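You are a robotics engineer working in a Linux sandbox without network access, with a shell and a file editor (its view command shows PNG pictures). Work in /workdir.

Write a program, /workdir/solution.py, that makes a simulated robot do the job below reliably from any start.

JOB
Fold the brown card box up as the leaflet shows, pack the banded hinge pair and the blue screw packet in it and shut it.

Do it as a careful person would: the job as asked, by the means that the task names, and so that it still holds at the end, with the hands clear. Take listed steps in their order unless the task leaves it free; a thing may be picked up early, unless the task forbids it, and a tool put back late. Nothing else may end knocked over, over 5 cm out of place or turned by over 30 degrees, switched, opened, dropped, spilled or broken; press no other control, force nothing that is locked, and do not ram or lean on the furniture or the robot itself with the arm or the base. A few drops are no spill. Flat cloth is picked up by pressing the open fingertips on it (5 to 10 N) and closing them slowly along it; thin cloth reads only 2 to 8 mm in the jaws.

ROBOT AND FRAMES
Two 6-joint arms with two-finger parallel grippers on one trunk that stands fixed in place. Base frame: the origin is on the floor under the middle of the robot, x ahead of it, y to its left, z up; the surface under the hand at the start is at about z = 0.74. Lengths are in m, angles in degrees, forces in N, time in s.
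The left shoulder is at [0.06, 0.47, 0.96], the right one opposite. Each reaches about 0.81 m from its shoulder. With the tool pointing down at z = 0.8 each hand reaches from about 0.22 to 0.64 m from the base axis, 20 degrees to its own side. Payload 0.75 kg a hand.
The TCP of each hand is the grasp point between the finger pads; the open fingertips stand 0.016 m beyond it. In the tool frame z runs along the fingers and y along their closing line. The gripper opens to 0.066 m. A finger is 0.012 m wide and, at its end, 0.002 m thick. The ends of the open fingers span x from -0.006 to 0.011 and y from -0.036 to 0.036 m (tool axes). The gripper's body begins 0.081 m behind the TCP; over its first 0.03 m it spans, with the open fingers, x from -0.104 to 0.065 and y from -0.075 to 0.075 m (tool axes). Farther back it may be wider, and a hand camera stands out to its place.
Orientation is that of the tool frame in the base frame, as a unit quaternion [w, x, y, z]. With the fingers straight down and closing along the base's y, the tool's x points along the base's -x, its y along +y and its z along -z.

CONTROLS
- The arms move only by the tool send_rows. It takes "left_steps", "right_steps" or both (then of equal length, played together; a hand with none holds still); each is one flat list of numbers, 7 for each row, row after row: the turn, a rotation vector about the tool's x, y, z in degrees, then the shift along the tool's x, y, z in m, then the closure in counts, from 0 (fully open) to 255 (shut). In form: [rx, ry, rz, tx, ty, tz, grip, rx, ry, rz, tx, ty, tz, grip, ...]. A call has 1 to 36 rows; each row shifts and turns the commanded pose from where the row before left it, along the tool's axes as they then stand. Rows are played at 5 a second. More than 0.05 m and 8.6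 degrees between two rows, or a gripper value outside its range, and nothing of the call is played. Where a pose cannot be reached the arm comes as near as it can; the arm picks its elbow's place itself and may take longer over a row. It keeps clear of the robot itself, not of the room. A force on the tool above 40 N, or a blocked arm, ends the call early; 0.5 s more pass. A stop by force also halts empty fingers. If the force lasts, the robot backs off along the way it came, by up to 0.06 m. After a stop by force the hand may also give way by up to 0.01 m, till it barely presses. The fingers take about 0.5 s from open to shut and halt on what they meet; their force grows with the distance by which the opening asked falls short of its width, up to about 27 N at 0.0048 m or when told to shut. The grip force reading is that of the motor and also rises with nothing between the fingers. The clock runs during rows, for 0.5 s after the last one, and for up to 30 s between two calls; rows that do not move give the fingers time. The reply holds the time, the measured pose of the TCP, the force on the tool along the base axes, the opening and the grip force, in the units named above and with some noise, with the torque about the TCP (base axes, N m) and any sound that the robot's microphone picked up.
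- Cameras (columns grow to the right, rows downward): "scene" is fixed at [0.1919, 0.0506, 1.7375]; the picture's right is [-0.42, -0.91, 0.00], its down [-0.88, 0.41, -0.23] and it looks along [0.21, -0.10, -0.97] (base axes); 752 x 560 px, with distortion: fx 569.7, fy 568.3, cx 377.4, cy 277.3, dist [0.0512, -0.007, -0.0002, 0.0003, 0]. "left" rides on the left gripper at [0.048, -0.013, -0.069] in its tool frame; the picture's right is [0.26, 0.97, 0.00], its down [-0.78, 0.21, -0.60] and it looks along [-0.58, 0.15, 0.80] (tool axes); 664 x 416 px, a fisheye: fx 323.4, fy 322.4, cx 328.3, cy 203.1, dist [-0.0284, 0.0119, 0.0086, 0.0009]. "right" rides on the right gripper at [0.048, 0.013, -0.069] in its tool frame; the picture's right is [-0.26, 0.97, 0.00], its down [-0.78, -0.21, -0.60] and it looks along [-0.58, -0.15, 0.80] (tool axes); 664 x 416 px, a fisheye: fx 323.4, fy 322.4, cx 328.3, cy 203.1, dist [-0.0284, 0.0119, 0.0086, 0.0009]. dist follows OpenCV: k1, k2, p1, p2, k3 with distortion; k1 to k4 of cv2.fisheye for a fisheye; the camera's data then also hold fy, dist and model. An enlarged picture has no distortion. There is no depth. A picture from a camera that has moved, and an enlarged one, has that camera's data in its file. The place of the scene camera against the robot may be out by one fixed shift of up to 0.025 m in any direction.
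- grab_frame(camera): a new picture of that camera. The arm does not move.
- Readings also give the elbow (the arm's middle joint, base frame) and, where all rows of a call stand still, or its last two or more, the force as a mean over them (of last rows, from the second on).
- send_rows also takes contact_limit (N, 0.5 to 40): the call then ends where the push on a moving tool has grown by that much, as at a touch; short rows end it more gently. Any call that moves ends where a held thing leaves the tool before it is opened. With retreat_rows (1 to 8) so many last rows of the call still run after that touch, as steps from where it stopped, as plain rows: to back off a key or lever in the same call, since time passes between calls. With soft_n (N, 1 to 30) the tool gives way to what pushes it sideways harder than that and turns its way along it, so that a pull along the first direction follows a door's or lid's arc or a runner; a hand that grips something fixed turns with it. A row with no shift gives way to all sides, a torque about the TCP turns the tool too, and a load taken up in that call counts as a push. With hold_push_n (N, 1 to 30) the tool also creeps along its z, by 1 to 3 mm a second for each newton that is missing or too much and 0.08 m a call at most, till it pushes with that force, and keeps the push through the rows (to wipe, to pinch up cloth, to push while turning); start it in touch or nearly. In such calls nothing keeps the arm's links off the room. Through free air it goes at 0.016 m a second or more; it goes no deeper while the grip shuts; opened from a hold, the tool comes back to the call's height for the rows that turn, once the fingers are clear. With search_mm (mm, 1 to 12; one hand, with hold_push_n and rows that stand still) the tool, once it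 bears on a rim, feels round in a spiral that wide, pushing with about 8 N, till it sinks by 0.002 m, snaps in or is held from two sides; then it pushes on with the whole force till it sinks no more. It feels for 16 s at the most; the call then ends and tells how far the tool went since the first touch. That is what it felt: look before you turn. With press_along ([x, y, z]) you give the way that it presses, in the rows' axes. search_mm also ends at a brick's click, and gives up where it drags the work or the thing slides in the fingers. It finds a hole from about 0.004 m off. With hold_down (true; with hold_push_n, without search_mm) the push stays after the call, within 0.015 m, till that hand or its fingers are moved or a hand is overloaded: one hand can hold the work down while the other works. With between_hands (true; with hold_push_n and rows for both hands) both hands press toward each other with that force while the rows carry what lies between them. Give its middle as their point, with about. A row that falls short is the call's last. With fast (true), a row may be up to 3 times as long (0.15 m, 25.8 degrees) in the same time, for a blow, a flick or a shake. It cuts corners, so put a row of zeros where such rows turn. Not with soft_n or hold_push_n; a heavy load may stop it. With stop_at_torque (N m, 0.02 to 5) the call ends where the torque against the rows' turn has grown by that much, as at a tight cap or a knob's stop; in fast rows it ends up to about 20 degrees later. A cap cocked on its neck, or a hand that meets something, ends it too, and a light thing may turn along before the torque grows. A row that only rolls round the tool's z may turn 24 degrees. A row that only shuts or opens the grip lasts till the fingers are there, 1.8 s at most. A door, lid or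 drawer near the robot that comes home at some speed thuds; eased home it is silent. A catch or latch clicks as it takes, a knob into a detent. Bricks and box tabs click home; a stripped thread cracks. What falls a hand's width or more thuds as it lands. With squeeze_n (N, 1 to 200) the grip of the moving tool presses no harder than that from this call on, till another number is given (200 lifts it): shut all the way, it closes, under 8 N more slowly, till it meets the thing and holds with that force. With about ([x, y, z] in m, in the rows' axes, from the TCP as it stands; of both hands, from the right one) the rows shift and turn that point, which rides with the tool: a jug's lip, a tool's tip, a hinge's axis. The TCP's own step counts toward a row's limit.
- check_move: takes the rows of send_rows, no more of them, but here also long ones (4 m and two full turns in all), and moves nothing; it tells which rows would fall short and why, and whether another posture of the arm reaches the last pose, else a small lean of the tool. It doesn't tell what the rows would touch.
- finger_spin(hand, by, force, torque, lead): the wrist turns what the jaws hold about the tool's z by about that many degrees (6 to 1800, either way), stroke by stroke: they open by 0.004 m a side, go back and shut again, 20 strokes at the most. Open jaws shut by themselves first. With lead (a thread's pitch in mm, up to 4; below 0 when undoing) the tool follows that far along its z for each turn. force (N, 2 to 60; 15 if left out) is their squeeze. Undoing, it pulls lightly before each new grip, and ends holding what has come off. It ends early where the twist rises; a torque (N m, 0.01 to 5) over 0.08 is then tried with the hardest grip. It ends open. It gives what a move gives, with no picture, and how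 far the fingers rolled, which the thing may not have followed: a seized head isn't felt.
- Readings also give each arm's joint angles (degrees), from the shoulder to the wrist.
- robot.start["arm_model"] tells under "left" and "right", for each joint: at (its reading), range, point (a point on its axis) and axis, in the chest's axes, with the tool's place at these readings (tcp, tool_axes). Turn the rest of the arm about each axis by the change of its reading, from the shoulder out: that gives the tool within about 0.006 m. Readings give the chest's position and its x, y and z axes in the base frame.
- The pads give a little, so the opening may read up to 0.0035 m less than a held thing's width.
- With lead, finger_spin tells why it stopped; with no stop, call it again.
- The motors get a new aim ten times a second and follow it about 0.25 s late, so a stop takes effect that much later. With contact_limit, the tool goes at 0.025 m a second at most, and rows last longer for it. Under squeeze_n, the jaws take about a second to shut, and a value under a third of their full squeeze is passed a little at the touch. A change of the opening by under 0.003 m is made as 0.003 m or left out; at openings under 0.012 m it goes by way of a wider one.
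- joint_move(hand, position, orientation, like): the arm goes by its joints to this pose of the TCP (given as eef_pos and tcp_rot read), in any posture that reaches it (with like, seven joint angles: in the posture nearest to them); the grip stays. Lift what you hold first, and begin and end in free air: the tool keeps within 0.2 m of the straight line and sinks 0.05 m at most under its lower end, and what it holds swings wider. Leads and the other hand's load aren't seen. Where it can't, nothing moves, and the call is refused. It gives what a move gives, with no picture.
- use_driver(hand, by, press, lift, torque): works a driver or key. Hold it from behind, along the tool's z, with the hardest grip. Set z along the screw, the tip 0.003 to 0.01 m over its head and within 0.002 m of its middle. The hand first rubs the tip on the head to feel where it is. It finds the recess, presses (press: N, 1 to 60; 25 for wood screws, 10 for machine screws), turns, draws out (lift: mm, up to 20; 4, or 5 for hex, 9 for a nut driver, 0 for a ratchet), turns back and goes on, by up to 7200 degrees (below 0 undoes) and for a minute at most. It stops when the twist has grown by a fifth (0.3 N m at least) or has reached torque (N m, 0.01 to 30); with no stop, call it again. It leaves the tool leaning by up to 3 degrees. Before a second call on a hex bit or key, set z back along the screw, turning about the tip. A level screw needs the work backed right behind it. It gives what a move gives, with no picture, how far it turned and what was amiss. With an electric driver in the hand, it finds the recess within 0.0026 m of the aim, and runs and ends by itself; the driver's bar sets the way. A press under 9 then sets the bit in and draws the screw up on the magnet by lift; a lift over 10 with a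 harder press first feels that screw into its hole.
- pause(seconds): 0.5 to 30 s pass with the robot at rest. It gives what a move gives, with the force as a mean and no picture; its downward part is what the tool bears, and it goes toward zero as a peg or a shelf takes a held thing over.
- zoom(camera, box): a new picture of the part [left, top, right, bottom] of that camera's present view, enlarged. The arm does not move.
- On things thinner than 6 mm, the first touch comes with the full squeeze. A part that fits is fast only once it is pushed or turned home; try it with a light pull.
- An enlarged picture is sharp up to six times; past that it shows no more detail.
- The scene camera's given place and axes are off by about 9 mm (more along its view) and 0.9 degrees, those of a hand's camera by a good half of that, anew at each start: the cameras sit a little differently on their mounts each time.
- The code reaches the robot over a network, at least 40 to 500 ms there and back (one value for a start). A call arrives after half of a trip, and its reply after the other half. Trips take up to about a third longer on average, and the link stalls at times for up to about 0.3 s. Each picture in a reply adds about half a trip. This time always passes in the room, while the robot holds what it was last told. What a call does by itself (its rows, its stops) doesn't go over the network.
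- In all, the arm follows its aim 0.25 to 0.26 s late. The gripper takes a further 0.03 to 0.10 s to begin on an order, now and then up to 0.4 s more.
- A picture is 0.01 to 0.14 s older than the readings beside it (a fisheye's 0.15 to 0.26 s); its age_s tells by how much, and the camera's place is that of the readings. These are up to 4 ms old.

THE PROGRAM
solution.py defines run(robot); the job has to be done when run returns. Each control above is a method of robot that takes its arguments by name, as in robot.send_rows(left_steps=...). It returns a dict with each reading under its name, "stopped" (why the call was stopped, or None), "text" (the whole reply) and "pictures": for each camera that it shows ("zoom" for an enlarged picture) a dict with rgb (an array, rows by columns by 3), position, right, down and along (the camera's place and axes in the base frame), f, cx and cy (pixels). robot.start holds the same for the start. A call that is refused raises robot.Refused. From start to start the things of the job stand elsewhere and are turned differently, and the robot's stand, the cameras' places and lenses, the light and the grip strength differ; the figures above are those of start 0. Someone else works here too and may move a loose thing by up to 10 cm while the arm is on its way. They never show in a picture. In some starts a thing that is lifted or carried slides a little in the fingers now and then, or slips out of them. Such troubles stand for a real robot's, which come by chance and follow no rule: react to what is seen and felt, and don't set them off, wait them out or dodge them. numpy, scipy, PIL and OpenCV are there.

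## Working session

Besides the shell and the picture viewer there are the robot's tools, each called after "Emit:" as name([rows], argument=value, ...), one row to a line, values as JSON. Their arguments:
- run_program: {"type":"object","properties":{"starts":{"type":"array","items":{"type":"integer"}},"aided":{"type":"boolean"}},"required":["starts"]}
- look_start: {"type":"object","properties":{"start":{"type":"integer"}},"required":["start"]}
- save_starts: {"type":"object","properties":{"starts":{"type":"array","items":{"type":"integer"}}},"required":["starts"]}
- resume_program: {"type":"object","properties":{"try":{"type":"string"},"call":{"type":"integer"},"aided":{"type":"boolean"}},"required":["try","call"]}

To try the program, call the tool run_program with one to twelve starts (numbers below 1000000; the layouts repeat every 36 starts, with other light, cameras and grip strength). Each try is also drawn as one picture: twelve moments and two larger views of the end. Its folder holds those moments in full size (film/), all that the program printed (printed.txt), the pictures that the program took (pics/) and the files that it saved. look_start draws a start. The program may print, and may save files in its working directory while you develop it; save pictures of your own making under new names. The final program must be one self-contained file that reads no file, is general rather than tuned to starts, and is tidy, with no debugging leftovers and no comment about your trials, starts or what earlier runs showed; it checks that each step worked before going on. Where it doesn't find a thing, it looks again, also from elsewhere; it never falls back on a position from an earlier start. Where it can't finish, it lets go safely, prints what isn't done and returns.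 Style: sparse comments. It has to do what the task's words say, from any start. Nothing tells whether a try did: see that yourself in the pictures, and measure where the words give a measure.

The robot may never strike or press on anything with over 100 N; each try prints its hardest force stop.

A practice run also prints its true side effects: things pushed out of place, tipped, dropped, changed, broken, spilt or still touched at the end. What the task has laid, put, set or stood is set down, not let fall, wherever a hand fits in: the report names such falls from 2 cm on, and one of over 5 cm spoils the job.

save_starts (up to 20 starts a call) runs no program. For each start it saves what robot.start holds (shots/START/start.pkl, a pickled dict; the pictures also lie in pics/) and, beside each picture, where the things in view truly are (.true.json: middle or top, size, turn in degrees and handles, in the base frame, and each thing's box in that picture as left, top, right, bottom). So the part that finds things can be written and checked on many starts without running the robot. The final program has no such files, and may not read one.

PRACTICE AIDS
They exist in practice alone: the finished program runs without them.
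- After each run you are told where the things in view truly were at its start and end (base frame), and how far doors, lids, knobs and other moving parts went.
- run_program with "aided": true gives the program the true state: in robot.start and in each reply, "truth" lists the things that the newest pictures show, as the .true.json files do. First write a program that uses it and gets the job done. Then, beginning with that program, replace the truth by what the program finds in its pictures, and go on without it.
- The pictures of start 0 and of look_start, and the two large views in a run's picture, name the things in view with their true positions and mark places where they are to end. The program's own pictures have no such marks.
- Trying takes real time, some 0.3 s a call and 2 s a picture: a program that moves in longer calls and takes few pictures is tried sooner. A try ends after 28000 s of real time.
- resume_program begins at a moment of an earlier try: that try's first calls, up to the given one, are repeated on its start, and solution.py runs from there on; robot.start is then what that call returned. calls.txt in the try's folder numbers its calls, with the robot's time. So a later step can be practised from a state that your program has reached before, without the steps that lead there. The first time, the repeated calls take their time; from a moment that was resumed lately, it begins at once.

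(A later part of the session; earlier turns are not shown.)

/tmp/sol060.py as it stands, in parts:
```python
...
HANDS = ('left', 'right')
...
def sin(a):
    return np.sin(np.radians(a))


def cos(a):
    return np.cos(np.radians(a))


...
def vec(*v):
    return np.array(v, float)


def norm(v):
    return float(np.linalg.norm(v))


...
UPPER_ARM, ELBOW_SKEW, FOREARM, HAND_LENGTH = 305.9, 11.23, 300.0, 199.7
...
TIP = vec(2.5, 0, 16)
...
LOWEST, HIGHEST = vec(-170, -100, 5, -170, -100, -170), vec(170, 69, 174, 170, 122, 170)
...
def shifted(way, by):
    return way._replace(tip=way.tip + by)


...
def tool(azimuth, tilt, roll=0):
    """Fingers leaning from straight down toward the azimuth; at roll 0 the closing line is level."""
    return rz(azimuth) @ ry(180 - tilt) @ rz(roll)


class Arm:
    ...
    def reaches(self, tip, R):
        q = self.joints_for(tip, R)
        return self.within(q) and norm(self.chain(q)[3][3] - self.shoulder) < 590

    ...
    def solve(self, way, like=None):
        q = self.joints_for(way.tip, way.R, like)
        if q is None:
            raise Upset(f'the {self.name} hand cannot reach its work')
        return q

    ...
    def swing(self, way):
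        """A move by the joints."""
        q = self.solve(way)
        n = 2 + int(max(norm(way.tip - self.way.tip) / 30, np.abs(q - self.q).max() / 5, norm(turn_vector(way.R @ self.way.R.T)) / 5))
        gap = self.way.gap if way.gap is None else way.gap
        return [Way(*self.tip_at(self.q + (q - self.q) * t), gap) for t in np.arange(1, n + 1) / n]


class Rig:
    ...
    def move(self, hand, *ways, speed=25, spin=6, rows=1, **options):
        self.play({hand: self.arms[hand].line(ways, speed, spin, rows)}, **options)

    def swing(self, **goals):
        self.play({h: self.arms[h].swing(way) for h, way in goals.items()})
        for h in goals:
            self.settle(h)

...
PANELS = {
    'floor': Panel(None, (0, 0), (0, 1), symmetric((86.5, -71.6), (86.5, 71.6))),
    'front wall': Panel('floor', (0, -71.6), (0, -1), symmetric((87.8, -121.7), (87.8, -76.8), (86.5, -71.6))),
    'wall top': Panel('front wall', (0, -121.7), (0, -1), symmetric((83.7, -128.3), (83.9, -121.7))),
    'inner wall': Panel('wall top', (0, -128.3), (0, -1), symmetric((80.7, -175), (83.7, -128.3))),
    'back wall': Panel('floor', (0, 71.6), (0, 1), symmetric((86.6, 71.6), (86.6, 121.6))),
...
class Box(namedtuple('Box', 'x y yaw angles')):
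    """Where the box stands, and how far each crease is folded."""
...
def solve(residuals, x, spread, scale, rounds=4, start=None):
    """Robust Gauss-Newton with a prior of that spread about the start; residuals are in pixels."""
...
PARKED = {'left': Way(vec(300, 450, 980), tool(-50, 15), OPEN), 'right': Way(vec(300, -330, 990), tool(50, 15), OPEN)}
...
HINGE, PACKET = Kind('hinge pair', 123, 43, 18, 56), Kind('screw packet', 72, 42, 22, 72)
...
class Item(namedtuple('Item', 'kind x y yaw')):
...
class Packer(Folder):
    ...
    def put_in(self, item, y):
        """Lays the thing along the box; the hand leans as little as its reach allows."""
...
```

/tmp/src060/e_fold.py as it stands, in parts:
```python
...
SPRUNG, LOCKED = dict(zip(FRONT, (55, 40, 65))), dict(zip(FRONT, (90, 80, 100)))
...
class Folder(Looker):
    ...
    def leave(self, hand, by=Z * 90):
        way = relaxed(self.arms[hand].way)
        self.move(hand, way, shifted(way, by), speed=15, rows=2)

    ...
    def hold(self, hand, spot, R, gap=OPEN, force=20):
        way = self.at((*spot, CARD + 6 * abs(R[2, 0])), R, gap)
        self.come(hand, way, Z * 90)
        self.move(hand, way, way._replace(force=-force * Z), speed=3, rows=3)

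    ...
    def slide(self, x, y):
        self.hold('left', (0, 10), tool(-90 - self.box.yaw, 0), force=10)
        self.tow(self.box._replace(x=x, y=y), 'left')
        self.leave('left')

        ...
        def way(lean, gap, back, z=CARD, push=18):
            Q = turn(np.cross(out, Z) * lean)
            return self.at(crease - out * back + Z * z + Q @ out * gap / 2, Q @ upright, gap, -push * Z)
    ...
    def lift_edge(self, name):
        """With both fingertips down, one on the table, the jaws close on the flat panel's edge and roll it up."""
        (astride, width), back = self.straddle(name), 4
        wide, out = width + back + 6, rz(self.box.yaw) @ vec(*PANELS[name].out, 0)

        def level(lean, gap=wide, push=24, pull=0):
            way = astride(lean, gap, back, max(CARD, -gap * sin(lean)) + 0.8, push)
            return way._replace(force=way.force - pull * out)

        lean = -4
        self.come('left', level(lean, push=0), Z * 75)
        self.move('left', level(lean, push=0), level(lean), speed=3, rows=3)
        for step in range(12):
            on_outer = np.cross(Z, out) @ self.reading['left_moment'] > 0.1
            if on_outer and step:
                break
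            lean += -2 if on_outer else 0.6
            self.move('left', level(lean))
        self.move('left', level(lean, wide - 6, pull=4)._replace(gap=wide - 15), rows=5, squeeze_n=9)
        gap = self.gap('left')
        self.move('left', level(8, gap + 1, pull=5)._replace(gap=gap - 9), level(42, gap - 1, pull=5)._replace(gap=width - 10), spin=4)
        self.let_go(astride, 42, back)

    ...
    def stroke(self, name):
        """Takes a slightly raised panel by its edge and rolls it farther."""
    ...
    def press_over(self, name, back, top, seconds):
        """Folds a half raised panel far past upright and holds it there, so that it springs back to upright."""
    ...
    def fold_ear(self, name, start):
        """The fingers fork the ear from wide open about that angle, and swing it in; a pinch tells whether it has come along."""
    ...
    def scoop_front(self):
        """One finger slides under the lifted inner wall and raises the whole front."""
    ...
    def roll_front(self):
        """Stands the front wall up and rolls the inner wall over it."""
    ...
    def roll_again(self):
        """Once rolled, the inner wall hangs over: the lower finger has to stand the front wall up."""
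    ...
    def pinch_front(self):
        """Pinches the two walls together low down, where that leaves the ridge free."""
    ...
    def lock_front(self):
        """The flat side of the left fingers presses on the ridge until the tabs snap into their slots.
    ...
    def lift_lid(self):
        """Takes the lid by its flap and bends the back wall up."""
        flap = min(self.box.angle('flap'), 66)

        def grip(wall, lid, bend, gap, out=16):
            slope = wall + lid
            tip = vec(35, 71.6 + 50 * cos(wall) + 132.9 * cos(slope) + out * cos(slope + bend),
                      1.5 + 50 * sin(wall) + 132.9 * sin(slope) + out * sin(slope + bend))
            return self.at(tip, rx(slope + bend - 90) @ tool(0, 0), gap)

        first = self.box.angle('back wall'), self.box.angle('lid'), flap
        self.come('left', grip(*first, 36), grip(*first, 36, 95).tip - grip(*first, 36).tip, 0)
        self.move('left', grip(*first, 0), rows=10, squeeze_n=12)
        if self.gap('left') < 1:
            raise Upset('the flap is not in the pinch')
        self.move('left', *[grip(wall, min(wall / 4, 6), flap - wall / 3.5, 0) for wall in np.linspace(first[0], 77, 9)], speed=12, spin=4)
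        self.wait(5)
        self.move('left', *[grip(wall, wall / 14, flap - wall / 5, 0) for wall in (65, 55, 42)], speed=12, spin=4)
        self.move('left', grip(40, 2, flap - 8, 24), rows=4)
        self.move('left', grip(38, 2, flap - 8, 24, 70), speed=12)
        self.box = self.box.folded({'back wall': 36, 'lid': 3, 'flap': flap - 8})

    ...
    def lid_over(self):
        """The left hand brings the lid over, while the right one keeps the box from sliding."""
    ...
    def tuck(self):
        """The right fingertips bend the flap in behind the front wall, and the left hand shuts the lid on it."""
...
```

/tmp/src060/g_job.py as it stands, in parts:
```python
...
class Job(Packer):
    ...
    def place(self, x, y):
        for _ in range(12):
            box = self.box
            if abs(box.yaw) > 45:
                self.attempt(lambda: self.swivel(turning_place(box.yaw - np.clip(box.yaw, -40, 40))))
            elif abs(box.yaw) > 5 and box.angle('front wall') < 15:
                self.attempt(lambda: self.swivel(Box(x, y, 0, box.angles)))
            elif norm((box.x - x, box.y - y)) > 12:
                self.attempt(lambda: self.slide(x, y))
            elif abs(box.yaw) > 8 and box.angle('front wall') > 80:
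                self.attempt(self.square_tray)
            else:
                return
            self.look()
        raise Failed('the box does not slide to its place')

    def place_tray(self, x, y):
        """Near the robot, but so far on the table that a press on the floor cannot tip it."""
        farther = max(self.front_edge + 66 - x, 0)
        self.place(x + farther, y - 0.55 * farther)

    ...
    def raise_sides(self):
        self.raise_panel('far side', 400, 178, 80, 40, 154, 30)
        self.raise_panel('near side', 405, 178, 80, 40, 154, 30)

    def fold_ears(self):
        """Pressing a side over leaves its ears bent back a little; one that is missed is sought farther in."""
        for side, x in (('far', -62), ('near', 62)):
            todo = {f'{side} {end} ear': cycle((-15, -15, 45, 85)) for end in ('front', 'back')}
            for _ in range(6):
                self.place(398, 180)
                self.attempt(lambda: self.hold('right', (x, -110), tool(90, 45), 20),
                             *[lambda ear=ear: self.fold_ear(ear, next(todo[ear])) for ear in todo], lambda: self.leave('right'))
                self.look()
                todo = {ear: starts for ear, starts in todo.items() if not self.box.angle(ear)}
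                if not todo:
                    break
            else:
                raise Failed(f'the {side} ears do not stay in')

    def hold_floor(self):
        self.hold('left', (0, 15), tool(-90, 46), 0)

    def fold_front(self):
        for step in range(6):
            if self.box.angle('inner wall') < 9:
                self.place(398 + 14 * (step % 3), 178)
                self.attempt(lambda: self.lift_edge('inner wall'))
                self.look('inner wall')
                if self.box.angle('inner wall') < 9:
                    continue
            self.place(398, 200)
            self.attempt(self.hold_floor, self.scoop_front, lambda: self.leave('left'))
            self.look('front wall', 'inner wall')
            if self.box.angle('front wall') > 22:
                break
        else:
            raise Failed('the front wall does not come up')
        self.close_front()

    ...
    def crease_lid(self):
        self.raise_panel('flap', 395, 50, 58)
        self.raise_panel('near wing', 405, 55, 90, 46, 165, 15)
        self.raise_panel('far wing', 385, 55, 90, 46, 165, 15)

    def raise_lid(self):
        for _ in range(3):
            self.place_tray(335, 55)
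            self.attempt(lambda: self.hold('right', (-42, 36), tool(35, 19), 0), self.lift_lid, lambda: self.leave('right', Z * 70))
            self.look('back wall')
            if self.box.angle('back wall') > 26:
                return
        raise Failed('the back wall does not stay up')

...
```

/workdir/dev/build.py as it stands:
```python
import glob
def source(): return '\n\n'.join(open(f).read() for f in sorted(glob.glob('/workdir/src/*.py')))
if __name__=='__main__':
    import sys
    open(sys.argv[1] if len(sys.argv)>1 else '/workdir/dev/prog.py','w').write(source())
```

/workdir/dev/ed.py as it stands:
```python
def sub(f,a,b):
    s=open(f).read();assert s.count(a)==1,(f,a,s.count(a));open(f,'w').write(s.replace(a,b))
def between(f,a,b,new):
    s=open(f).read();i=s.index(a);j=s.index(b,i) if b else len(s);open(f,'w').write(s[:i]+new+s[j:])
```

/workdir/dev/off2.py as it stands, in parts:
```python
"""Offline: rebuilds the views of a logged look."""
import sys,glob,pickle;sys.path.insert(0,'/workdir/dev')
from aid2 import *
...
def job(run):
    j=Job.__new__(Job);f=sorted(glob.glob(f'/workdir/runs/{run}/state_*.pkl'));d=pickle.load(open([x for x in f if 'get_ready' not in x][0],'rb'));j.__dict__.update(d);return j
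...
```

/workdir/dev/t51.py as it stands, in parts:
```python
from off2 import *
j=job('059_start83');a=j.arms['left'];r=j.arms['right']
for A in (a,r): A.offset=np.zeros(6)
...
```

```bash
cd /workdir; cat > /tmp/e.py <<'EOF'
import sys;sys.path.insert(0,'/workdir/dev')
from ed import *
f='/workdir/src/e_fold.py'
sub(f,'''        self.move('left', *[grip(wall, min(wall / 4, 6), flap - wall / 3.5, 0) for wall in np.linspace(first[0], 77, 9)], speed=12, spin=4)
        self.wait(5)
        self.move('left', *[grip(wall, wall / 14, flap - wall / 5, 0) for wall in (65, 55, 42)], speed=12, spin=4)
''','''        arc = [grip(wall, min(wall / 4, 6), flap - wall / 3.5, 0) for wall in np.linspace(first[0], 77, 26)]
        self.move('left', *[way for way in arc if self.arms['left'].reaches(way.tip, way.R)], speed=12, spin=4)
        self.wait(5)
        self.move('left', *[grip(wall, wall / 14, flap - wall / 5, 0) for wall in (60, 51, 42)], speed=12, spin=4)
''')
sub('/workdir/src/g_job.py','y - 0.55 * farther','y - 0.4 * farther')
EOF
python /tmp/e.py; python dev/build.py; cd dev; cat > t52.py <<'EOF'
"""reach margins of every move, offline"""
from off2 import *
import collections
base=job('059_start83');rng=np.random.default_rng(0)
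class F(Job):
    def play(s,paths,**k):
        for h,p in paths.items():
            a=s.arms[h]
            for w in p:
                d=norm(w.tip-w.R@TIP-w.R[:,2]*HAND_LENGTH-a.shoulder);s.d[h]=max(s.d[h],d);q=a.solve(w,a.q)
                m=np.minimum(q-LOWEST,HIGHEST-q)
                if m.min()<s.m[h][0]: s.m[h]=(round(m.min()),int(m.argmin())+1)
                a.q,a.way=q,w
    def settle(s,h): pass
    def wait(s,t): pass
    def gap(s,h): return s.g
    def miss(s,h): return np.zeros(3)
    def tip(s,h): return s.arms[h].way[:2]
    def view(s,*a): return None
j=F.__new__(F);j.__dict__.update(base.__dict__);j.reading={'left_moment':[0,0,0]};j.heard=''
S={'far side':88,'near side':88};E={**S,**{n:90 for n in PANELS if 'ear' in n}};L={**E,**LOCKED};C={**L,'flap':65,'near wing':98,'far wing':98};B={**C,'back wall':34,'lid':2}
T=[]
for n,x,y in(('far side',400,178),('near side',405,178),('inner wall',398,178),('flap',395,50),('near wing',405,55),('far wing',385,55)):
    T.append((n+' lift',x+14,y,{},40,lambda n=n:j.lift_edge(n)))
    if n!='inner wall':
        T+= [(n+' stroke',x+14,y,{n:40},25,lambda n=n:j.stroke(n))]
        if n!='flap': T+=[(n+' press',x+14,y,{n:65},25,lambda n=n:j.press_over(n,*((40,154,30) if 'side' in n else (46,165,15))))]
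for side,x in(('far',-62),('near',62)):
    T.append((side+' ears',398,180,S,3,lambda side=side,x=x:(j.hold('right',(x,-110),tool(90,45),20),[j.fold_ear(f'{side} {e} ear',a) for e in('front','back') for a in(-15,45,85)],j.leave('right'))))
T.append(('scoop',398,200,E,3,lambda:(j.hold_floor(),j.scoop_front(),j.leave('left'))))
for far in(0,1):
    k=22*far;T.append(('front',346+k,144-.4*k,{**E,'front wall':50,'inner wall':17},9,lambda:(j.hold_floor(),j.roll_front(),j.pinch_front(),j.lock_front())))
    T.append(('again',346+k,144-.4*k,{**E,**SPRUNG},9,lambda:(j.hold_floor(),j.roll_again())))
    T.append(('square',346+k,144-.4*k,L,9,j.square_tray))
    k=33*far;T.append(('lid',335+k,55-.4*k,C,3,lambda:(j.hold('right',(-42,36),tool(35,19),0),j.lift_lid(),j.leave('right',Z*70))))
    def put():
        j.upright=lambda i:0;j.carry=lambda i,p,g,w:(j.swing(right=shifted(w,72*Z)),j.move('right',w),j.leave('right',110*(Z if abs(w.R[2,2])<.93 else -w.R[:,2])));j.put_in(Item(PACKET,0,0,0),35)
    T.append(('put',335+k,55-.4*k,B,3,put))
    T.append(('shut',335+k,52-.4*k,B,3,lambda:(j.lid_over(),j.tuck())))
T+=[('slide',x,y,{},3,lambda:j.slide(398,178)) for x,y in((395,30),(420,20),(470,60),(480,290))]
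for name,x,y,A,g,f in T:
    j.d={h:0 for h in HANDS};j.m={h:(99,0) for h in HANDS};bad=collections.Counter()
    for t in range(16):
        for h,a in j.arms.items(): a.offset=rng.normal(0,1,6)*vec(1,.7,.7,2,1.5,2);a.way=PARKED[h];a.q=a.solve(a.way)
        j.box=Box(x+13*cos(45*t),y+13*sin(45*t),6*(-1)**(t//8),A);j.g=g
        try: f()
        except Upset as e: bad[str(e)[:22]]+=1
    print(f'{name:18s}',x,round(y),*[f'{h[0]} {j.d[h]:.0f} {j.m[h]}' for h in HANDS],dict(bad) or '')
EOF
python t52.py
```

```text
far side lift      414 178 l 583 (6, 2) r 331 (48, 3) 
far side stroke    414 178 l 561 (15, 2) r 331 (47, 3) 
far side press     414 178 l 553 (17, 2) r 331 (48, 3) 
near side lift     419 178 l 514 (17, 2) r 331 (48, 3) 
near side stroke   419 178 l 536 (12, 2) r 331 (48, 3) 
near side press    419 178 l 554 (9, 2) r 331 (48, 3) 
inner wall lift    412 178 l 605 (-3, 2) r 331 (48, 3) {'the left hand cannot r': 1}
flap lift          409 50 l 487 (21, 2) r 331 (47, 3) 
flap stroke        409 50 l 492 (22, 2) r 331 (47, 3) 
near wing lift     419 55 l 499 (19, 2) r 331 (48, 3) 
near wing stroke   419 55 l 508 (19, 2) r 331 (48, 3) 
near wing press    419 55 l 501 (22, 2) r 331 (48, 3) 
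far wing lift      399 55 l 548 (16, 2) r 331 (47, 3) 
far wing stroke    399 55 l 523 (22, 2) r 331 (48, 3) 
far wing press     399 55 l 514 (23, 2) r 331 (47, 3) 
far ears           398 180 l 604 (0, 2) r 506 (16, 2) 
near ears          398 180 l 481 (5, 6) r 599 (-5, 2) 
scoop              398 200 l 387 (20, 6) r 599 (0, 2) 
front              346 144 l 426 (10, 6) r 590 (3, 2) 
again              346 144 l 360 (12, 6) r 584 (5, 2) 
square             346 144 l 309 (44, 3) r 605 (1, 2) {'the right hand cannot ': 13}
lid                335 55 l 583 (5, 5) r 579 (7, 2) 
put                335 55 l 0 (99, 0) r 591 (4, 2) 
shut               335 52 l 381 (28, 2) r 446 (29, 2) 
front              368 135 l 449 (15, 6) r 589 (4, 2) 
again              368 135 l 383 (18, 6) r 583 (7, 2) 
square             368 135 l 309 (43, 3) r 606 (1, 2) {'the right hand cannot ': 15}
lid                368 42 l 590 (4, 5) r 578 (8, 2) 
put                368 42 l 0 (99, 0) r 590 (4, 2) 
shut               368 39 l 406 (27, 2) r 468 (26, 2) 
slide              395 30 l 568 (12, 2) r 331 (47, 3) 
slide              420 20 l 591 (5, 2) r 331 (47, 3) 
slide              470 60 l 595 (4, 2) r 331 (48, 3) 
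slide              480 290 l 475 (28, 2) r 331 (47, 3) 
```

```bash
cd /workdir; cat > /tmp/e.py <<'EOF'
import sys;sys.path.insert(0,'/workdir/dev')
from ed import *
f='/workdir/src/g_job.py'
sub(f,'''            for _ in range(6):
                self.place(398, 180)
''','''            for step in range(6):
                self.place(398 - 4 * step, 180)
''')
sub(f,"self.place(398 + 14 * (step % 3), 178)","self.place(398, 178 + 11 * (step % 3))")
sub(f,"self.place(398, 200)","self.place(398 - 4 * step, 200)")
EOF
python /tmp/e.py; python dev/build.py; cp dev/stub.txt solution.py; cat solution.py; df -h /workdir | tail -1
```

```text
import sys;sys.path.insert(0,'/workdir/dev')
from drive import *
def run(robot): drive(robot)
/dev/vda        252G   11G   71G  13% /
```

Emit:
run_program(starts=[155,191,227,149,175,159,171,142,132,127,117,111], aided=true)

```text
start 155: the program ran to its end; ended at 1721 s after 662 calls; force stops 1, the hardest at 44 N; side effects: none; picture: runs/061_start155/film.png
truly, at the start (base frame, m): brown card box middle [0.434, 0.248, 0.741], turned -7.0 degrees; banded hinge pair middle [0.369, -0.03, 0.749], turned 105.0 degrees; brown card box inside top [0.435, 0.249, 0.743], turned -7.0 degrees; blue screw packet middle [0.584, -0.062, 0.751], turned 91.0 degrees; steel rod middle [0.487, -0.672, 0.809], turned -90.0 degrees; black coil spring middle [0.487, -0.612, 0.791], turned -90.0 degrees; brown card box left side middle [0.324, 0.262, 0.741], turned to -0.0 degrees (shut 90.0, open 0.0); brown card box left front ear middle [0.311, 0.166, 0.741], turned to -0.0 degrees (shut 90.0, open 0.0); lugged wing middle [0.555, -0.636, 0.805], turned -90.0 degrees; brown card box front wall middle [0.422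, 0.152, 0.741], turned to -0.0 degrees (shut 90.0, open 0.0); brown card box wall top middle [0.418, 0.124, 0.741], turned to -0.0 degrees (shut 90.0, open 0.0); parts board middle [0.489, -0.642, 0.765], turned -90.0 degrees; brown card box inner wall middle [0.414, 0.096, 0.741], turned to -0.0 degrees (shut 90.0, open 0.0); brown card box left back ear middle [0.336, 0.358, 0.741], turned to 0.0 degrees (shut 90.0, open 0.0); brown card box back wall middle [0.447, 0.344, 0.741], turned to -0.0 degrees (shut 90.0, open 0.0); brown card box right side middle [0.545, 0.233, 0.741], turned to -0.0 degrees (shut 90.0, open 0.0)
truly, at the end (base frame, m): brown card box middle [0.367, 0.103, 0.741], turned 0.0 degrees; brown card box inside top [0.367, 0.104, 0.743], turned 0.0 degrees; steel rod middle [0.487, -0.168, 0.809], turned -90.0 degrees; brass finial middle [0.424, -0.168, 0.769], turned -90.0 degrees; brown card box wall top middle [0.367, 0.034, 0.792], turned to 79.1 degrees (shut 90.0, open 0.0); black coil spring middle [0.487, -0.228, 0.791], turned -90.0 degrees; brass tension collar middle [0.424, -0.228, 0.755], turned -90.0 degrees; brown card box front wall middle [0.367, 0.031, 0.767], turned to 89.5 degrees (shut 90.0, open 0.0); brown card box inner wall middle [0.367, 0.038, 0.768], turned to 100.0 degrees (shut 90.0, open 0.0); brown card box left front ear middle [0.31, 0.034, 0.767], turned to 89.6 degrees (shut 90.0, open 0.0); brown card box lid flap middle [0.367, 0.042, 0.764], turned to 84.6 degrees (shut 90.0, open 0.0); lugged wing middle [0.555, -0.204, 0.805], turned 90.0 degrees; parts board middle [0.489, -0.198, 0.765], turned -90.0 degrees; brown card box lid middle [0.367, 0.11, 0.788], turned to 95.2 degrees (shut 90.0,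 open 0.0); brown card box left side middle [0.281, 0.103, 0.767], turned to 89.8 degrees (shut 90.0, open 0.0); brown card box left lid wing middle [0.287, 0.108, 0.769], turned to 94.2 degrees (shut 90.0, open 0.0)
truly, parts that move: brown card box left side turns from 90 (shut) to 0 (open) degrees: -0 at the start, -0 to 151.8 on the way, 89.8 at the end; brown card box left front ear turns from 90 (shut) to 0 (open) degrees: -0 at the start, -49.1 to 147.5 on the way, 89.6 at the end; brown card box front wall turns from 90 (shut) to 0 (open) degrees: -0 at the start, -0.3 to 90.6 on the way, 89.5 at the end; brown card box wall top turns from 90 (shut) to 0 (open) degrees: -0 at the start, -0.1 to 81.7 on the way, 79.1 at the end; brown card box inner wall turns from 90 (shut) to 0 (open) degrees: -0 at the start, -0 to 135.6 on the way, 100 at the end; brown card box left back ear turns from 90 (shut) to 0 (open) degrees: 0 at the start, -49 to 146.2 on the way, 89.4 at the end; brown card box back wall turns from 90 (shut) to 0 (open) degrees: -0 at the start, -1.4 to 90.5 on the way, 87.7 at the end; brown card box right side turns from 90 (shut) to 0 (open) degrees: -0 at the start, -0 to 152.3 on the way, 89.8 at the end
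DONE shut t1721

start 191: the program ran to its end; ended at 1903 s after 688 calls; force stops 3, the hardest at 40 N; side effects: none; picture: runs/061_start191/film.png
truly, at the start (base frame, m): brown card box middle [0.434, 0.247, 0.741], turned -8.0 degrees; banded hinge pair middle [0.369, -0.03, 0.749], turned 105.0 degrees; brown card box inside top [0.435, 0.249, 0.743], turned -8.0 degrees; blue screw packet middle [0.584, -0.063, 0.751], turned 91.0 degrees; brown card box left side middle [0.324, 0.262, 0.741], turned to -0.0 degrees (shut 90.0, open 0.0); brown card box left front ear middle [0.311, 0.165, 0.741], turned to -0.0 degrees (shut 90.0, open 0.0); brass finial middle [0.424, -0.168, 0.769], turned -90.0 degrees; steel rod middle [0.487, -0.168, 0.809], turned -90.0 degrees; brown card box front wall middle [0.422, 0.152, 0.741], turned to -0.0 degrees (shut 90.0, open 0.0); brown card box wall top middle [0.418, 0.123, 0.741], turned to -0.0 degrees (shut 90.0, open 0.0); brown card box left back ear middle [0.336, 0.357, 0.741], turned to 0.0 degrees (shut 90.0, open 0.0); brown card box inner wall middle [0.414, 0.096, 0.741], turned to -0.0 degrees (shut 90.0, open 0.0); brown card box back wall middle [0.447, 0.343, 0.741], turned to -0.0 degrees (shut 90.0, open 0.0); brass tension collar middle [0.424, -0.228, 0.755], turned -90.0 degrees; black coil spring middle [0.487, -0.228, 0.791], turned -90.0 degrees; brown card box right side middle [0.545, 0.233, 0.741], turned to -0.0 degrees (shut 90.0, open 0.0)
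truly, at the end (base frame, m): brown card box middle [0.364, 0.104, 0.741], turned 0.0 degrees; banded hinge pair middle [0.359, 0.076, 0.752], turned 1.0 degrees; brown card box inside top [0.364, 0.106, 0.743], turned 0.0 degrees; blue screw packet middle [0.36, 0.15, 0.754], turned 0.0 degrees; brown card box lid flap middle [0.364, 0.335, 0.852], turned to 60.4 degrees (shut 90.0, open 0.0); steel rod middle [0.487, -0.168, 0.809], turned -90.0 degrees; brass finial middle [0.424, -0.168, 0.769], turned -90.0 degrees; brown card box left lid wing middle [0.285, 0.271, 0.816], turned to 99.7 degrees (shut 90.0, open 0.0); brown card box lid middle [0.364, 0.277, 0.799], turned to 0.1 degrees (shut 90.0, open 0.0); brass tension collar middle [0.424, -0.228, 0.755], turned -90.0 degrees; black coil spring middle [0.487, -0.228, 0.791], turned -90.0 degrees; brown card box wall top middle [0.364, 0.036, 0.792], turned to 79.5 degrees (shut 90.0, open 0.0); brown card box right lid wing middle [0.443, 0.271, 0.816], turned to 98.0 degrees (shut 90.0, open 0.0); brown card box front wall middle [0.364, 0.032, 0.767], turned to 89.5 degrees (shut 90.0, open 0.0); brown card box left front ear middle [0.306, 0.036, 0.767], turned to 89.7 degrees (shut 90.0, open 0.0); brown card box inner wall middle [0.364, 0.039, 0.768], turned to 99.6 degrees (shut 90.0, open 0.0)
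truly, parts that move: brown card box left side turns from 90 (shut) to 0 (open) degrees: -0 at the start, -0 to 151.1 on the way, 88.7 at the end; brown card box left front ear turns from 90 (shut) to 0 (open) degrees: -0 at the start, -46.3 to 150 on the way, 89.7 at the end; brown card box front wall turns from 90 (shut) to 0 (open) degrees: -0 at the start, -0.2 to 90.6 on the way, 89.5 at the end; brown card box wall top turns from 90 (shut) to 0 (open) degrees: -0 at the start, -0.2 to 82 on the way, 79.5 at the end; brown card box left back ear turns from 90 (shut) to 0 (open) degrees: 0 at the start, -46.3 to 150.6 on the way, 88.1 at the end; brown card box inner wall turns from 90 (shut) to 0 (open) degrees: -0 at the start, -0 to 129.3 on the way, 99.6 at the end; brown card box back wall turns from 90 (shut) to 0 (open) degrees: -0 at the start, -1.2 to 65.7 on the way, 33.7 at the end; brown card box right side turns from 90 (shut) to 0 (open) degrees: -0 at the start, -0 to 152.1 on the way, 88.7 at the end
FAILED shut the lid does not stay shut

start 227: the program ran to its end; ended at 1897 s after 691 calls; force stops 2, the hardest at 40 N; side effects: none; picture: runs/061_start227/film.png
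truly, at the start (base frame, m): brown card box middle [0.434, 0.248, 0.741], turned -7.0 degrees; banded hinge pair middle [0.369, -0.03, 0.749], turned 105.0 degrees; brown card box inside top [0.435, 0.249, 0.743], turned -7.0 degrees; blue screw packet middle [0.584, -0.062, 0.751], turned 91.0 degrees; steel rod middle [0.487, -0.168, 0.809], turned -90.0 degrees; brass finial middle [0.424, -0.168, 0.769], turned -90.0 degrees; brown card box left side middle [0.324, 0.262, 0.741], turned to -0.0 degrees (shut 90.0, open 0.0); brown card box left front ear middle [0.311, 0.166, 0.741], turned to -0.0 degrees (shut 90.0, open 0.0); brown card box front wall middle [0.422, 0.152, 0.741], turned to -0.0 degrees (shut 90.0, open 0.0); brown card box wall top middle [0.418, 0.124, 0.741], turned to -0.0 degrees (shut 90.0, open 0.0); brown card box inner wall middle [0.414, 0.096, 0.741], turned to -0.0 degrees (shut 90.0, open 0.0); black coil spring middle [0.487, -0.228, 0.791], turned -90.0 degrees; brass tension collar middle [0.424, -0.228, 0.755], turned -90.0 degrees; brown card box left back ear middle [0.336, 0.358, 0.741], turned to 0.0 degrees (shut 90.0, open 0.0); brown card box back wall middle [0.447, 0.344, 0.741], turned to -0.0 degrees (shut 90.0, open 0.0); lugged wing middle [0.555, -0.204, 0.805], turned 90.0 degrees
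truly, at the end (base frame, m): brown card box middle [0.362, 0.102, 0.741], turned 0.0 degrees; brass finial middle [0.424, -0.168, 0.769], turned -90.0 degrees; steel rod middle [0.487, -0.168, 0.809], turned -90.0 degrees; brown card box wall top middle [0.361, 0.034, 0.792], turned to 78.1 degrees (shut 90.0, open 0.0); brass tension collar middle [0.424, -0.228, 0.755], turned -90.0 degrees; black coil spring middle [0.487, -0.228, 0.791], turned -90.0 degrees; brown card box left front ear middle [0.304, 0.034, 0.767], turned to 89.6 degrees (shut 90.0, open 0.0); brown card box front wall middle [0.361, 0.03, 0.767], turned to 89.6 degrees (shut 90.0, open 0.0); brown card box inner wall middle [0.361, 0.037, 0.768], turned to 100.9 degrees (shut 90.0, open 0.0); brown card box lid flap middle [0.361, 0.042, 0.768], turned to 86.3 degrees (shut 90.0, open 0.0); parts board middle [0.489, -0.198, 0.765], turned -90.0 degrees; lugged wing middle [0.555, -0.204, 0.805], turned 90.0 degrees; brown card box lid middle [0.362, 0.109, 0.79], turned to 93.5 degrees (shut 90.0, open 0.0); brown card box left lid wing middle [0.282, 0.107, 0.772], turned to 98.2 degrees (shut 90.0, open 0.0); brown card box left side middle [0.275, 0.102, 0.767], turned to 89.5 degrees (shut 90.0, open 0.0); brown card box right lid wing middle [0.441, 0.106, 0.772], turned to 99.1 degrees (shut 90.0, open 0.0)
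truly, parts that move: brown card box left side turns from 90 (shut) to 0 (open) degrees: -0 at the start, -0 to 152.5 on the way, 89.5 at the end; brown card box left front ear turns from 90 (shut) to 0 (open) degrees: -0 at the start, -52.7 to 149.5 on the way, 89.6 at the end; brown card box front wall turns from 90 (shut) to 0 (open) degrees: -0 at the start, -0.3 to 90.5 on the way, 89.6 at the end; brown card box wall top turns from 90 (shut) to 0 (open) degrees: -0 at the start, -0.2 to 80.7 on the way, 78.1 at the end; brown card box inner wall turns from 90 (shut) to 0 (open) degrees: -0 at the start, -0 to 129.3 on the way, 100.9 at the end; brown card box left back ear turns from 90 (shut) to 0 (open) degrees: 0 at the start, -52.6 to 146.6 on the way, 89.4 at the end; brown card box back wall turns from 90 (shut) to 0 (open) degrees: -0 at the start, -0.9 to 90.6 on the way, 87.6 at the end; brown card box left lid wing turns from 90 (shut) to 0 (open) degrees: 0 at the start, 0 to 165 on the way, 98.2 at the end
DONE shut t1896

start 149: the program ran to its end; ended at 406 s after 135 calls; force stops 0; side effects: none; picture: runs/061_start149/film.png
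truly, at the start (base frame, m): brown card box middle [0.373, 0.155, 0.741], turned 178.0 degrees; banded hinge pair middle [0.381, -0.181, 0.749], turned -20.0 degrees; brown card box inside top [0.373, 0.154, 0.743], turned 178.0 degrees; blue screw packet middle [0.592, -0.146, 0.751], turned 168.0 degrees; steel rod middle [0.437, -0.822, 0.809], turned -90.0 degrees; black coil spring middle [0.437, -0.762, 0.791], turned -90.0 degrees; lugged wing middle [0.505, -0.786, 0.805], turned -90.0 degrees; parts board middle [0.439, -0.792, 0.765], turned -90.0 degrees; twin barrel middle [0.374, -0.57, 0.78], turned -90.0 degrees; brown card box right side middle [0.262, 0.16, 0.741], turned to -0.0 degrees (shut 90.0, open 0.0); brown card box right back ear middle [0.259, 0.063, 0.741], turned to 0.0 degrees (shut 90.0, open 0.0); brown card box back wall middle [0.37, 0.059, 0.741], turned to -0.0 degrees (shut 90.0, open 0.0); brown card box right front ear middle [0.266, 0.257, 0.741], turned to -0.0 degrees (shut 90.0, open 0.0); brown card box right lid wing middle [0.266, -0.032, 0.741], turned to 0.0 degrees (shut 90.0, open 0.0); brown card box front wall middle [0.377, 0.252, 0.741], turned to -0.0 degrees (shut 90.0, open 0.0); brown card box lid middle [0.367, -0.033, 0.741], turned to 0.0 degrees (shut 90.0, open 0.0)
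truly, at the end (base frame, m): brown card box middle [0.373, 0.155, 0.741], turned 178.0 degrees; banded hinge pair middle [0.381, -0.181, 0.749], turned -20.0 degrees; brown card box inside top [0.373, 0.154, 0.743], turned 178.0 degrees; blue screw packet middle [0.592, -0.146, 0.751], turned 168.0 degrees; steel rod middle [0.437, -0.318, 0.809], turned -90.0 degrees; brass finial middle [0.374, -0.318, 0.769], turned -90.0 degrees; black coil spring middle [0.437, -0.378, 0.791], turned -90.0 degrees; brass tension collar middle [0.374, -0.378, 0.755], turned -90.0 degrees; lugged wing middle [0.505, -0.354, 0.805], turned 90.0 degrees; parts board middle [0.439, -0.348, 0.765], turned -90.0 degrees; brown card box inner wall middle [0.379, 0.308, 0.741], turned to 0.0 degrees (shut 90.0, open 0.0); brown card box wall top middle [0.378, 0.28, 0.741], turned to -0.0 degrees (shut 90.0, open 0.0); brown card box right front ear middle [0.266, 0.257, 0.741], turned to -0.0 degrees (shut 90.0, open 0.0); brown card box front wall middle [0.377, 0.252, 0.741], turned to -0.0 degrees (shut 90.0, open 0.0); twin barrel middle [0.374, -0.57, 0.78], turned -90.0 degrees; brown card box lid flap middle [0.363, -0.12, 0.741], turned to 0.0 degrees (shut 90.0, open 0.0)
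truly, parts that move: brown card box right side turns from 90 (shut) to 0 (open) degrees: -0 at the start, -0 to -0 on the way, -0 at the end; brown card box right back ear turns from 90 (shut) to 0 (open) degrees: 0 at the start, 0 to 0 on the way, 0 at the end; brown card box back wall turns from 90 (shut) to 0 (open) degrees: -0 at the start, -0 to -0 on the way, -0 at the end; brown card box right front ear turns from 90 (shut) to 0 (open) degrees: -0 at the start, -0 to -0 on the way, -0 at the end; brown card box right lid wing turns from 90 (shut) to 0 (open) degrees: 0 at the start, 0 to 0 on the way, 0 at the end; brown card box front wall turns from 90 (shut) to 0 (open) degrees: -0 at the start, -0 to -0 on the way, -0 at the end; brown card box lid turns from 90 (shut) to 0 (open) degrees: 0 at the start, 0 to 0 on the way, 0 at the end; brown card box inner wall turns from 90 (shut) to 0 (open) degrees: 0 at the start, 0 to 0 on the way, 0 at the end
FAILED get_ready the flat box is not found

start 175: the program ran to its end; ended at 1926 s after 766 calls; force stops 0; side effects: none; picture: runs/061_start175/film.png
truly, at the start (base frame, m): brown card box middle [0.304, 0.28, 0.741], turned 17.0 degrees; banded hinge pair middle [0.512, -0.092, 0.749], turned -127.0 degrees; brown card box inside top [0.303, 0.282, 0.743], turned 17.0 degrees; blue screw packet middle [0.379, -0.063, 0.751], turned -82.0 degrees; lugged wing middle [0.405, -0.636, 0.805], turned -90.0 degrees; steel rod middle [0.337, -0.672, 0.809], turned -90.0 degrees; black coil spring middle [0.337, -0.612, 0.791], turned -90.0 degrees; parts board middle [0.339, -0.642, 0.765], turned -90.0 degrees; twin barrel middle [0.274, -0.42, 0.78], turned -90.0 degrees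; brown card box right side middle [0.41, 0.313, 0.741], turned to -0.0 degrees (shut 90.0, open 0.0); leaflet middle [0.633, -0.42, 0.873], turned -90.0 degrees; brown card box back wall middle [0.276, 0.373, 0.741], turned to -0.0 degrees (shut 90.0, open 0.0); brown card box front wall middle [0.332, 0.188, 0.741], turned to -0.0 degrees (shut 90.0, open 0.0); brown card box right back ear middle [0.383, 0.405, 0.741], turned to 0.0 degrees (shut 90.0, open 0.0); brown card box right front ear middle [0.438, 0.219, 0.741], turned to -0.0 degrees (shut 90.0, open 0.0); brown card box wall top middle [0.34, 0.161, 0.741], turned to -0.0 degrees (shut 90.0, open 0.0)
truly, at the end (base frame, m): brown card box middle [0.336, 0.088, 0.741], turned -1.0 degrees; brown card box inside top [0.336, 0.09, 0.743], turned -1.0 degrees; steel rod middle [0.337, -0.168, 0.809], turned -90.0 degrees; lugged wing middle [0.405, -0.204, 0.805], turned 90.0 degrees; black coil spring middle [0.337, -0.228, 0.791], turned -90.0 degrees; brass finial middle [0.274, -0.168, 0.769], turned -90.0 degrees; brown card box wall top middle [0.334, 0.02, 0.792], turned to 80.6 degrees (shut 90.0, open 0.0); parts board middle [0.339, -0.198, 0.765], turned -90.0 degrees; brass tension collar middle [0.274, -0.228, 0.755], turned -90.0 degrees; brown card box front wall middle [0.334, 0.016, 0.767], turned to 89.5 degrees (shut 90.0, open 0.0); brown card box inner wall middle [0.334, 0.024, 0.768], turned to 98.5 degrees (shut 90.0, open 0.0); brown card box left front ear middle [0.277, 0.021, 0.767], turned to 89.6 degrees (shut 90.0, open 0.0); brown card box lid flap middle [0.335, 0.028, 0.768], turned to 86.1 degrees (shut 90.0, open 0.0); brown card box lid middle [0.336, 0.095, 0.79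], turned to 93.6 degrees (shut 90.0, open 0.0); brown card box left lid wing middle [0.255, 0.095, 0.771], turned to 93.8 degrees (shut 90.0, open 0.0); brown card box left side middle [0.249, 0.09, 0.767], turned to 89.4 degrees (shut 90.0, open 0.0)
truly, parts that move: brown card box right side turns from 90 (shut) to 0 (open) degrees: -0 at the start, -0 to 146.8 on the way, 88.7 at the end; brown card box back wall turns from 90 (shut) to 0 (open) degrees: -0 at the start, -1.5 to 90.6 on the way, 87.6 at the end; brown card box front wall turns from 90 (shut) to 0 (open) degrees: -0 at the start, -0.9 to 90.6 on the way, 89.5 at the end; brown card box right back ear turns from 90 (shut) to 0 (open) degrees: 0 at the start, -28 to 156.2 on the way, 89.5 at the end; brown card box right front ear turns from 90 (shut) to 0 (open) degrees: -0 at the start, -28 to 158.7 on the way, 89.6 at the end; brown card box wall top turns from 90 (shut) to 0 (open) degrees: -0 at the start, -0.3 to 83.7 on the way, 80.6 at the end; brown card box lid turns from 90 (shut) to 0 (open) degrees: -0 at the start, -0.5 to 93.6 on the way, 93.6 at the end; brown card box right lid wing turns from 90 (shut) to 0 (open) degrees: 0 at the start, 0 to 166.2 on the way, 98.7 at the end
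DONE shut t1925

start 159: the program ran to its end; ended at 1866 s after 651 calls; force stops 0; side effects: none; picture: runs/061_start159/film.png
truly, at the start (base frame, m): brown card box middle [0.374, 0.245, 0.741], turned -3.0 degrees; banded hinge pair middle [0.344, 0.003, 0.749], turned 23.0 degrees; brown card box inside top [0.374, 0.246, 0.743], turned -3.0 degrees; blue screw packet middle [0.561, -0.028, 0.751], turned 42.0 degrees; steel rod middle [0.387, -0.672, 0.809], turned -90.0 degrees; black coil spring middle [0.387, -0.612, 0.791], turned -90.0 degrees; lugged wing middle [0.455, -0.636, 0.805], turned -90.0 degrees; parts board middle [0.389, -0.642, 0.765], turned -90.0 degrees; brown card box back wall middle [0.379, 0.341, 0.741], turned to -0.0 degrees (shut 90.0, open 0.0); brown card box lid middle [0.383, 0.433, 0.741], turned to -0.0 degrees (shut 90.0, open 0.0); brown card box left lid wing middle [0.282, 0.44, 0.741], turned to 0.0 degrees (shut 90.0, open 0.0); brown card box left back ear middle [0.267, 0.346, 0.741], turned to 0.0 degrees (shut 90.0, open 0.0); brown card box right lid wing middle [0.484, 0.431, 0.741], turned to 0.0 degrees (shut 90.0, open 0.0); brown card box right back ear middle [0.49, 0.336, 0.741], turned to 0.0 degrees (shut 90.0, open 0.0); twin barrel middle [0.324, -0.42, 0.78], turned -90.0 degrees; brown card box lid flap middle [0.387, 0.519, 0.741], turned to 0.0 degrees (shut 90.0, open 0.0)
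truly, at the end (base frame, m): brown card box middle [0.332, 0.093, 0.741], turned 0.0 degrees; brown card box inside top [0.332, 0.094, 0.743], turned 0.0 degrees; steel rod middle [0.387, -0.168, 0.809], turned -90.0 degrees; brass finial middle [0.324, -0.168, 0.769], turned -90.0 degrees; black coil spring middle [0.387, -0.228, 0.791], turned -90.0 degrees; brass tension collar middle [0.324, -0.228, 0.755], turned -90.0 degrees; lugged wing middle [0.455, -0.204, 0.805], turned 90.0 degrees; parts board middle [0.389, -0.198, 0.765], turned -90.0 degrees; brown card box wall top middle [0.331, 0.024, 0.792], turned to 78.3 degrees (shut 90.0, open 0.0); brown card box left front ear middle [0.274, 0.024, 0.767], turned to 89.6 degrees (shut 90.0, open 0.0); brown card box front wall middle [0.331, 0.021, 0.767], turned to 89.6 degrees (shut 90.0, open 0.0); brown card box inner wall middle [0.331, 0.028, 0.768], turned to 100.8 degrees (shut 90.0, open 0.0); brown card box lid flap middle [0.331, 0.032, 0.766], turned to 85.3 degrees (shut 90.0, open 0.0); brown card box lid middle [0.332, 0.1, 0.789], turned to 94.4 degrees (shut 90.0, open 0.0); brown card box left side middle [0.245, 0.093, 0.767], turned to 89.6 degrees (shut 90.0, open 0.0); brown card box left lid wing middle [0.252, 0.097, 0.77], turned to 97.0 degrees (shut 90.0, open 0.0)
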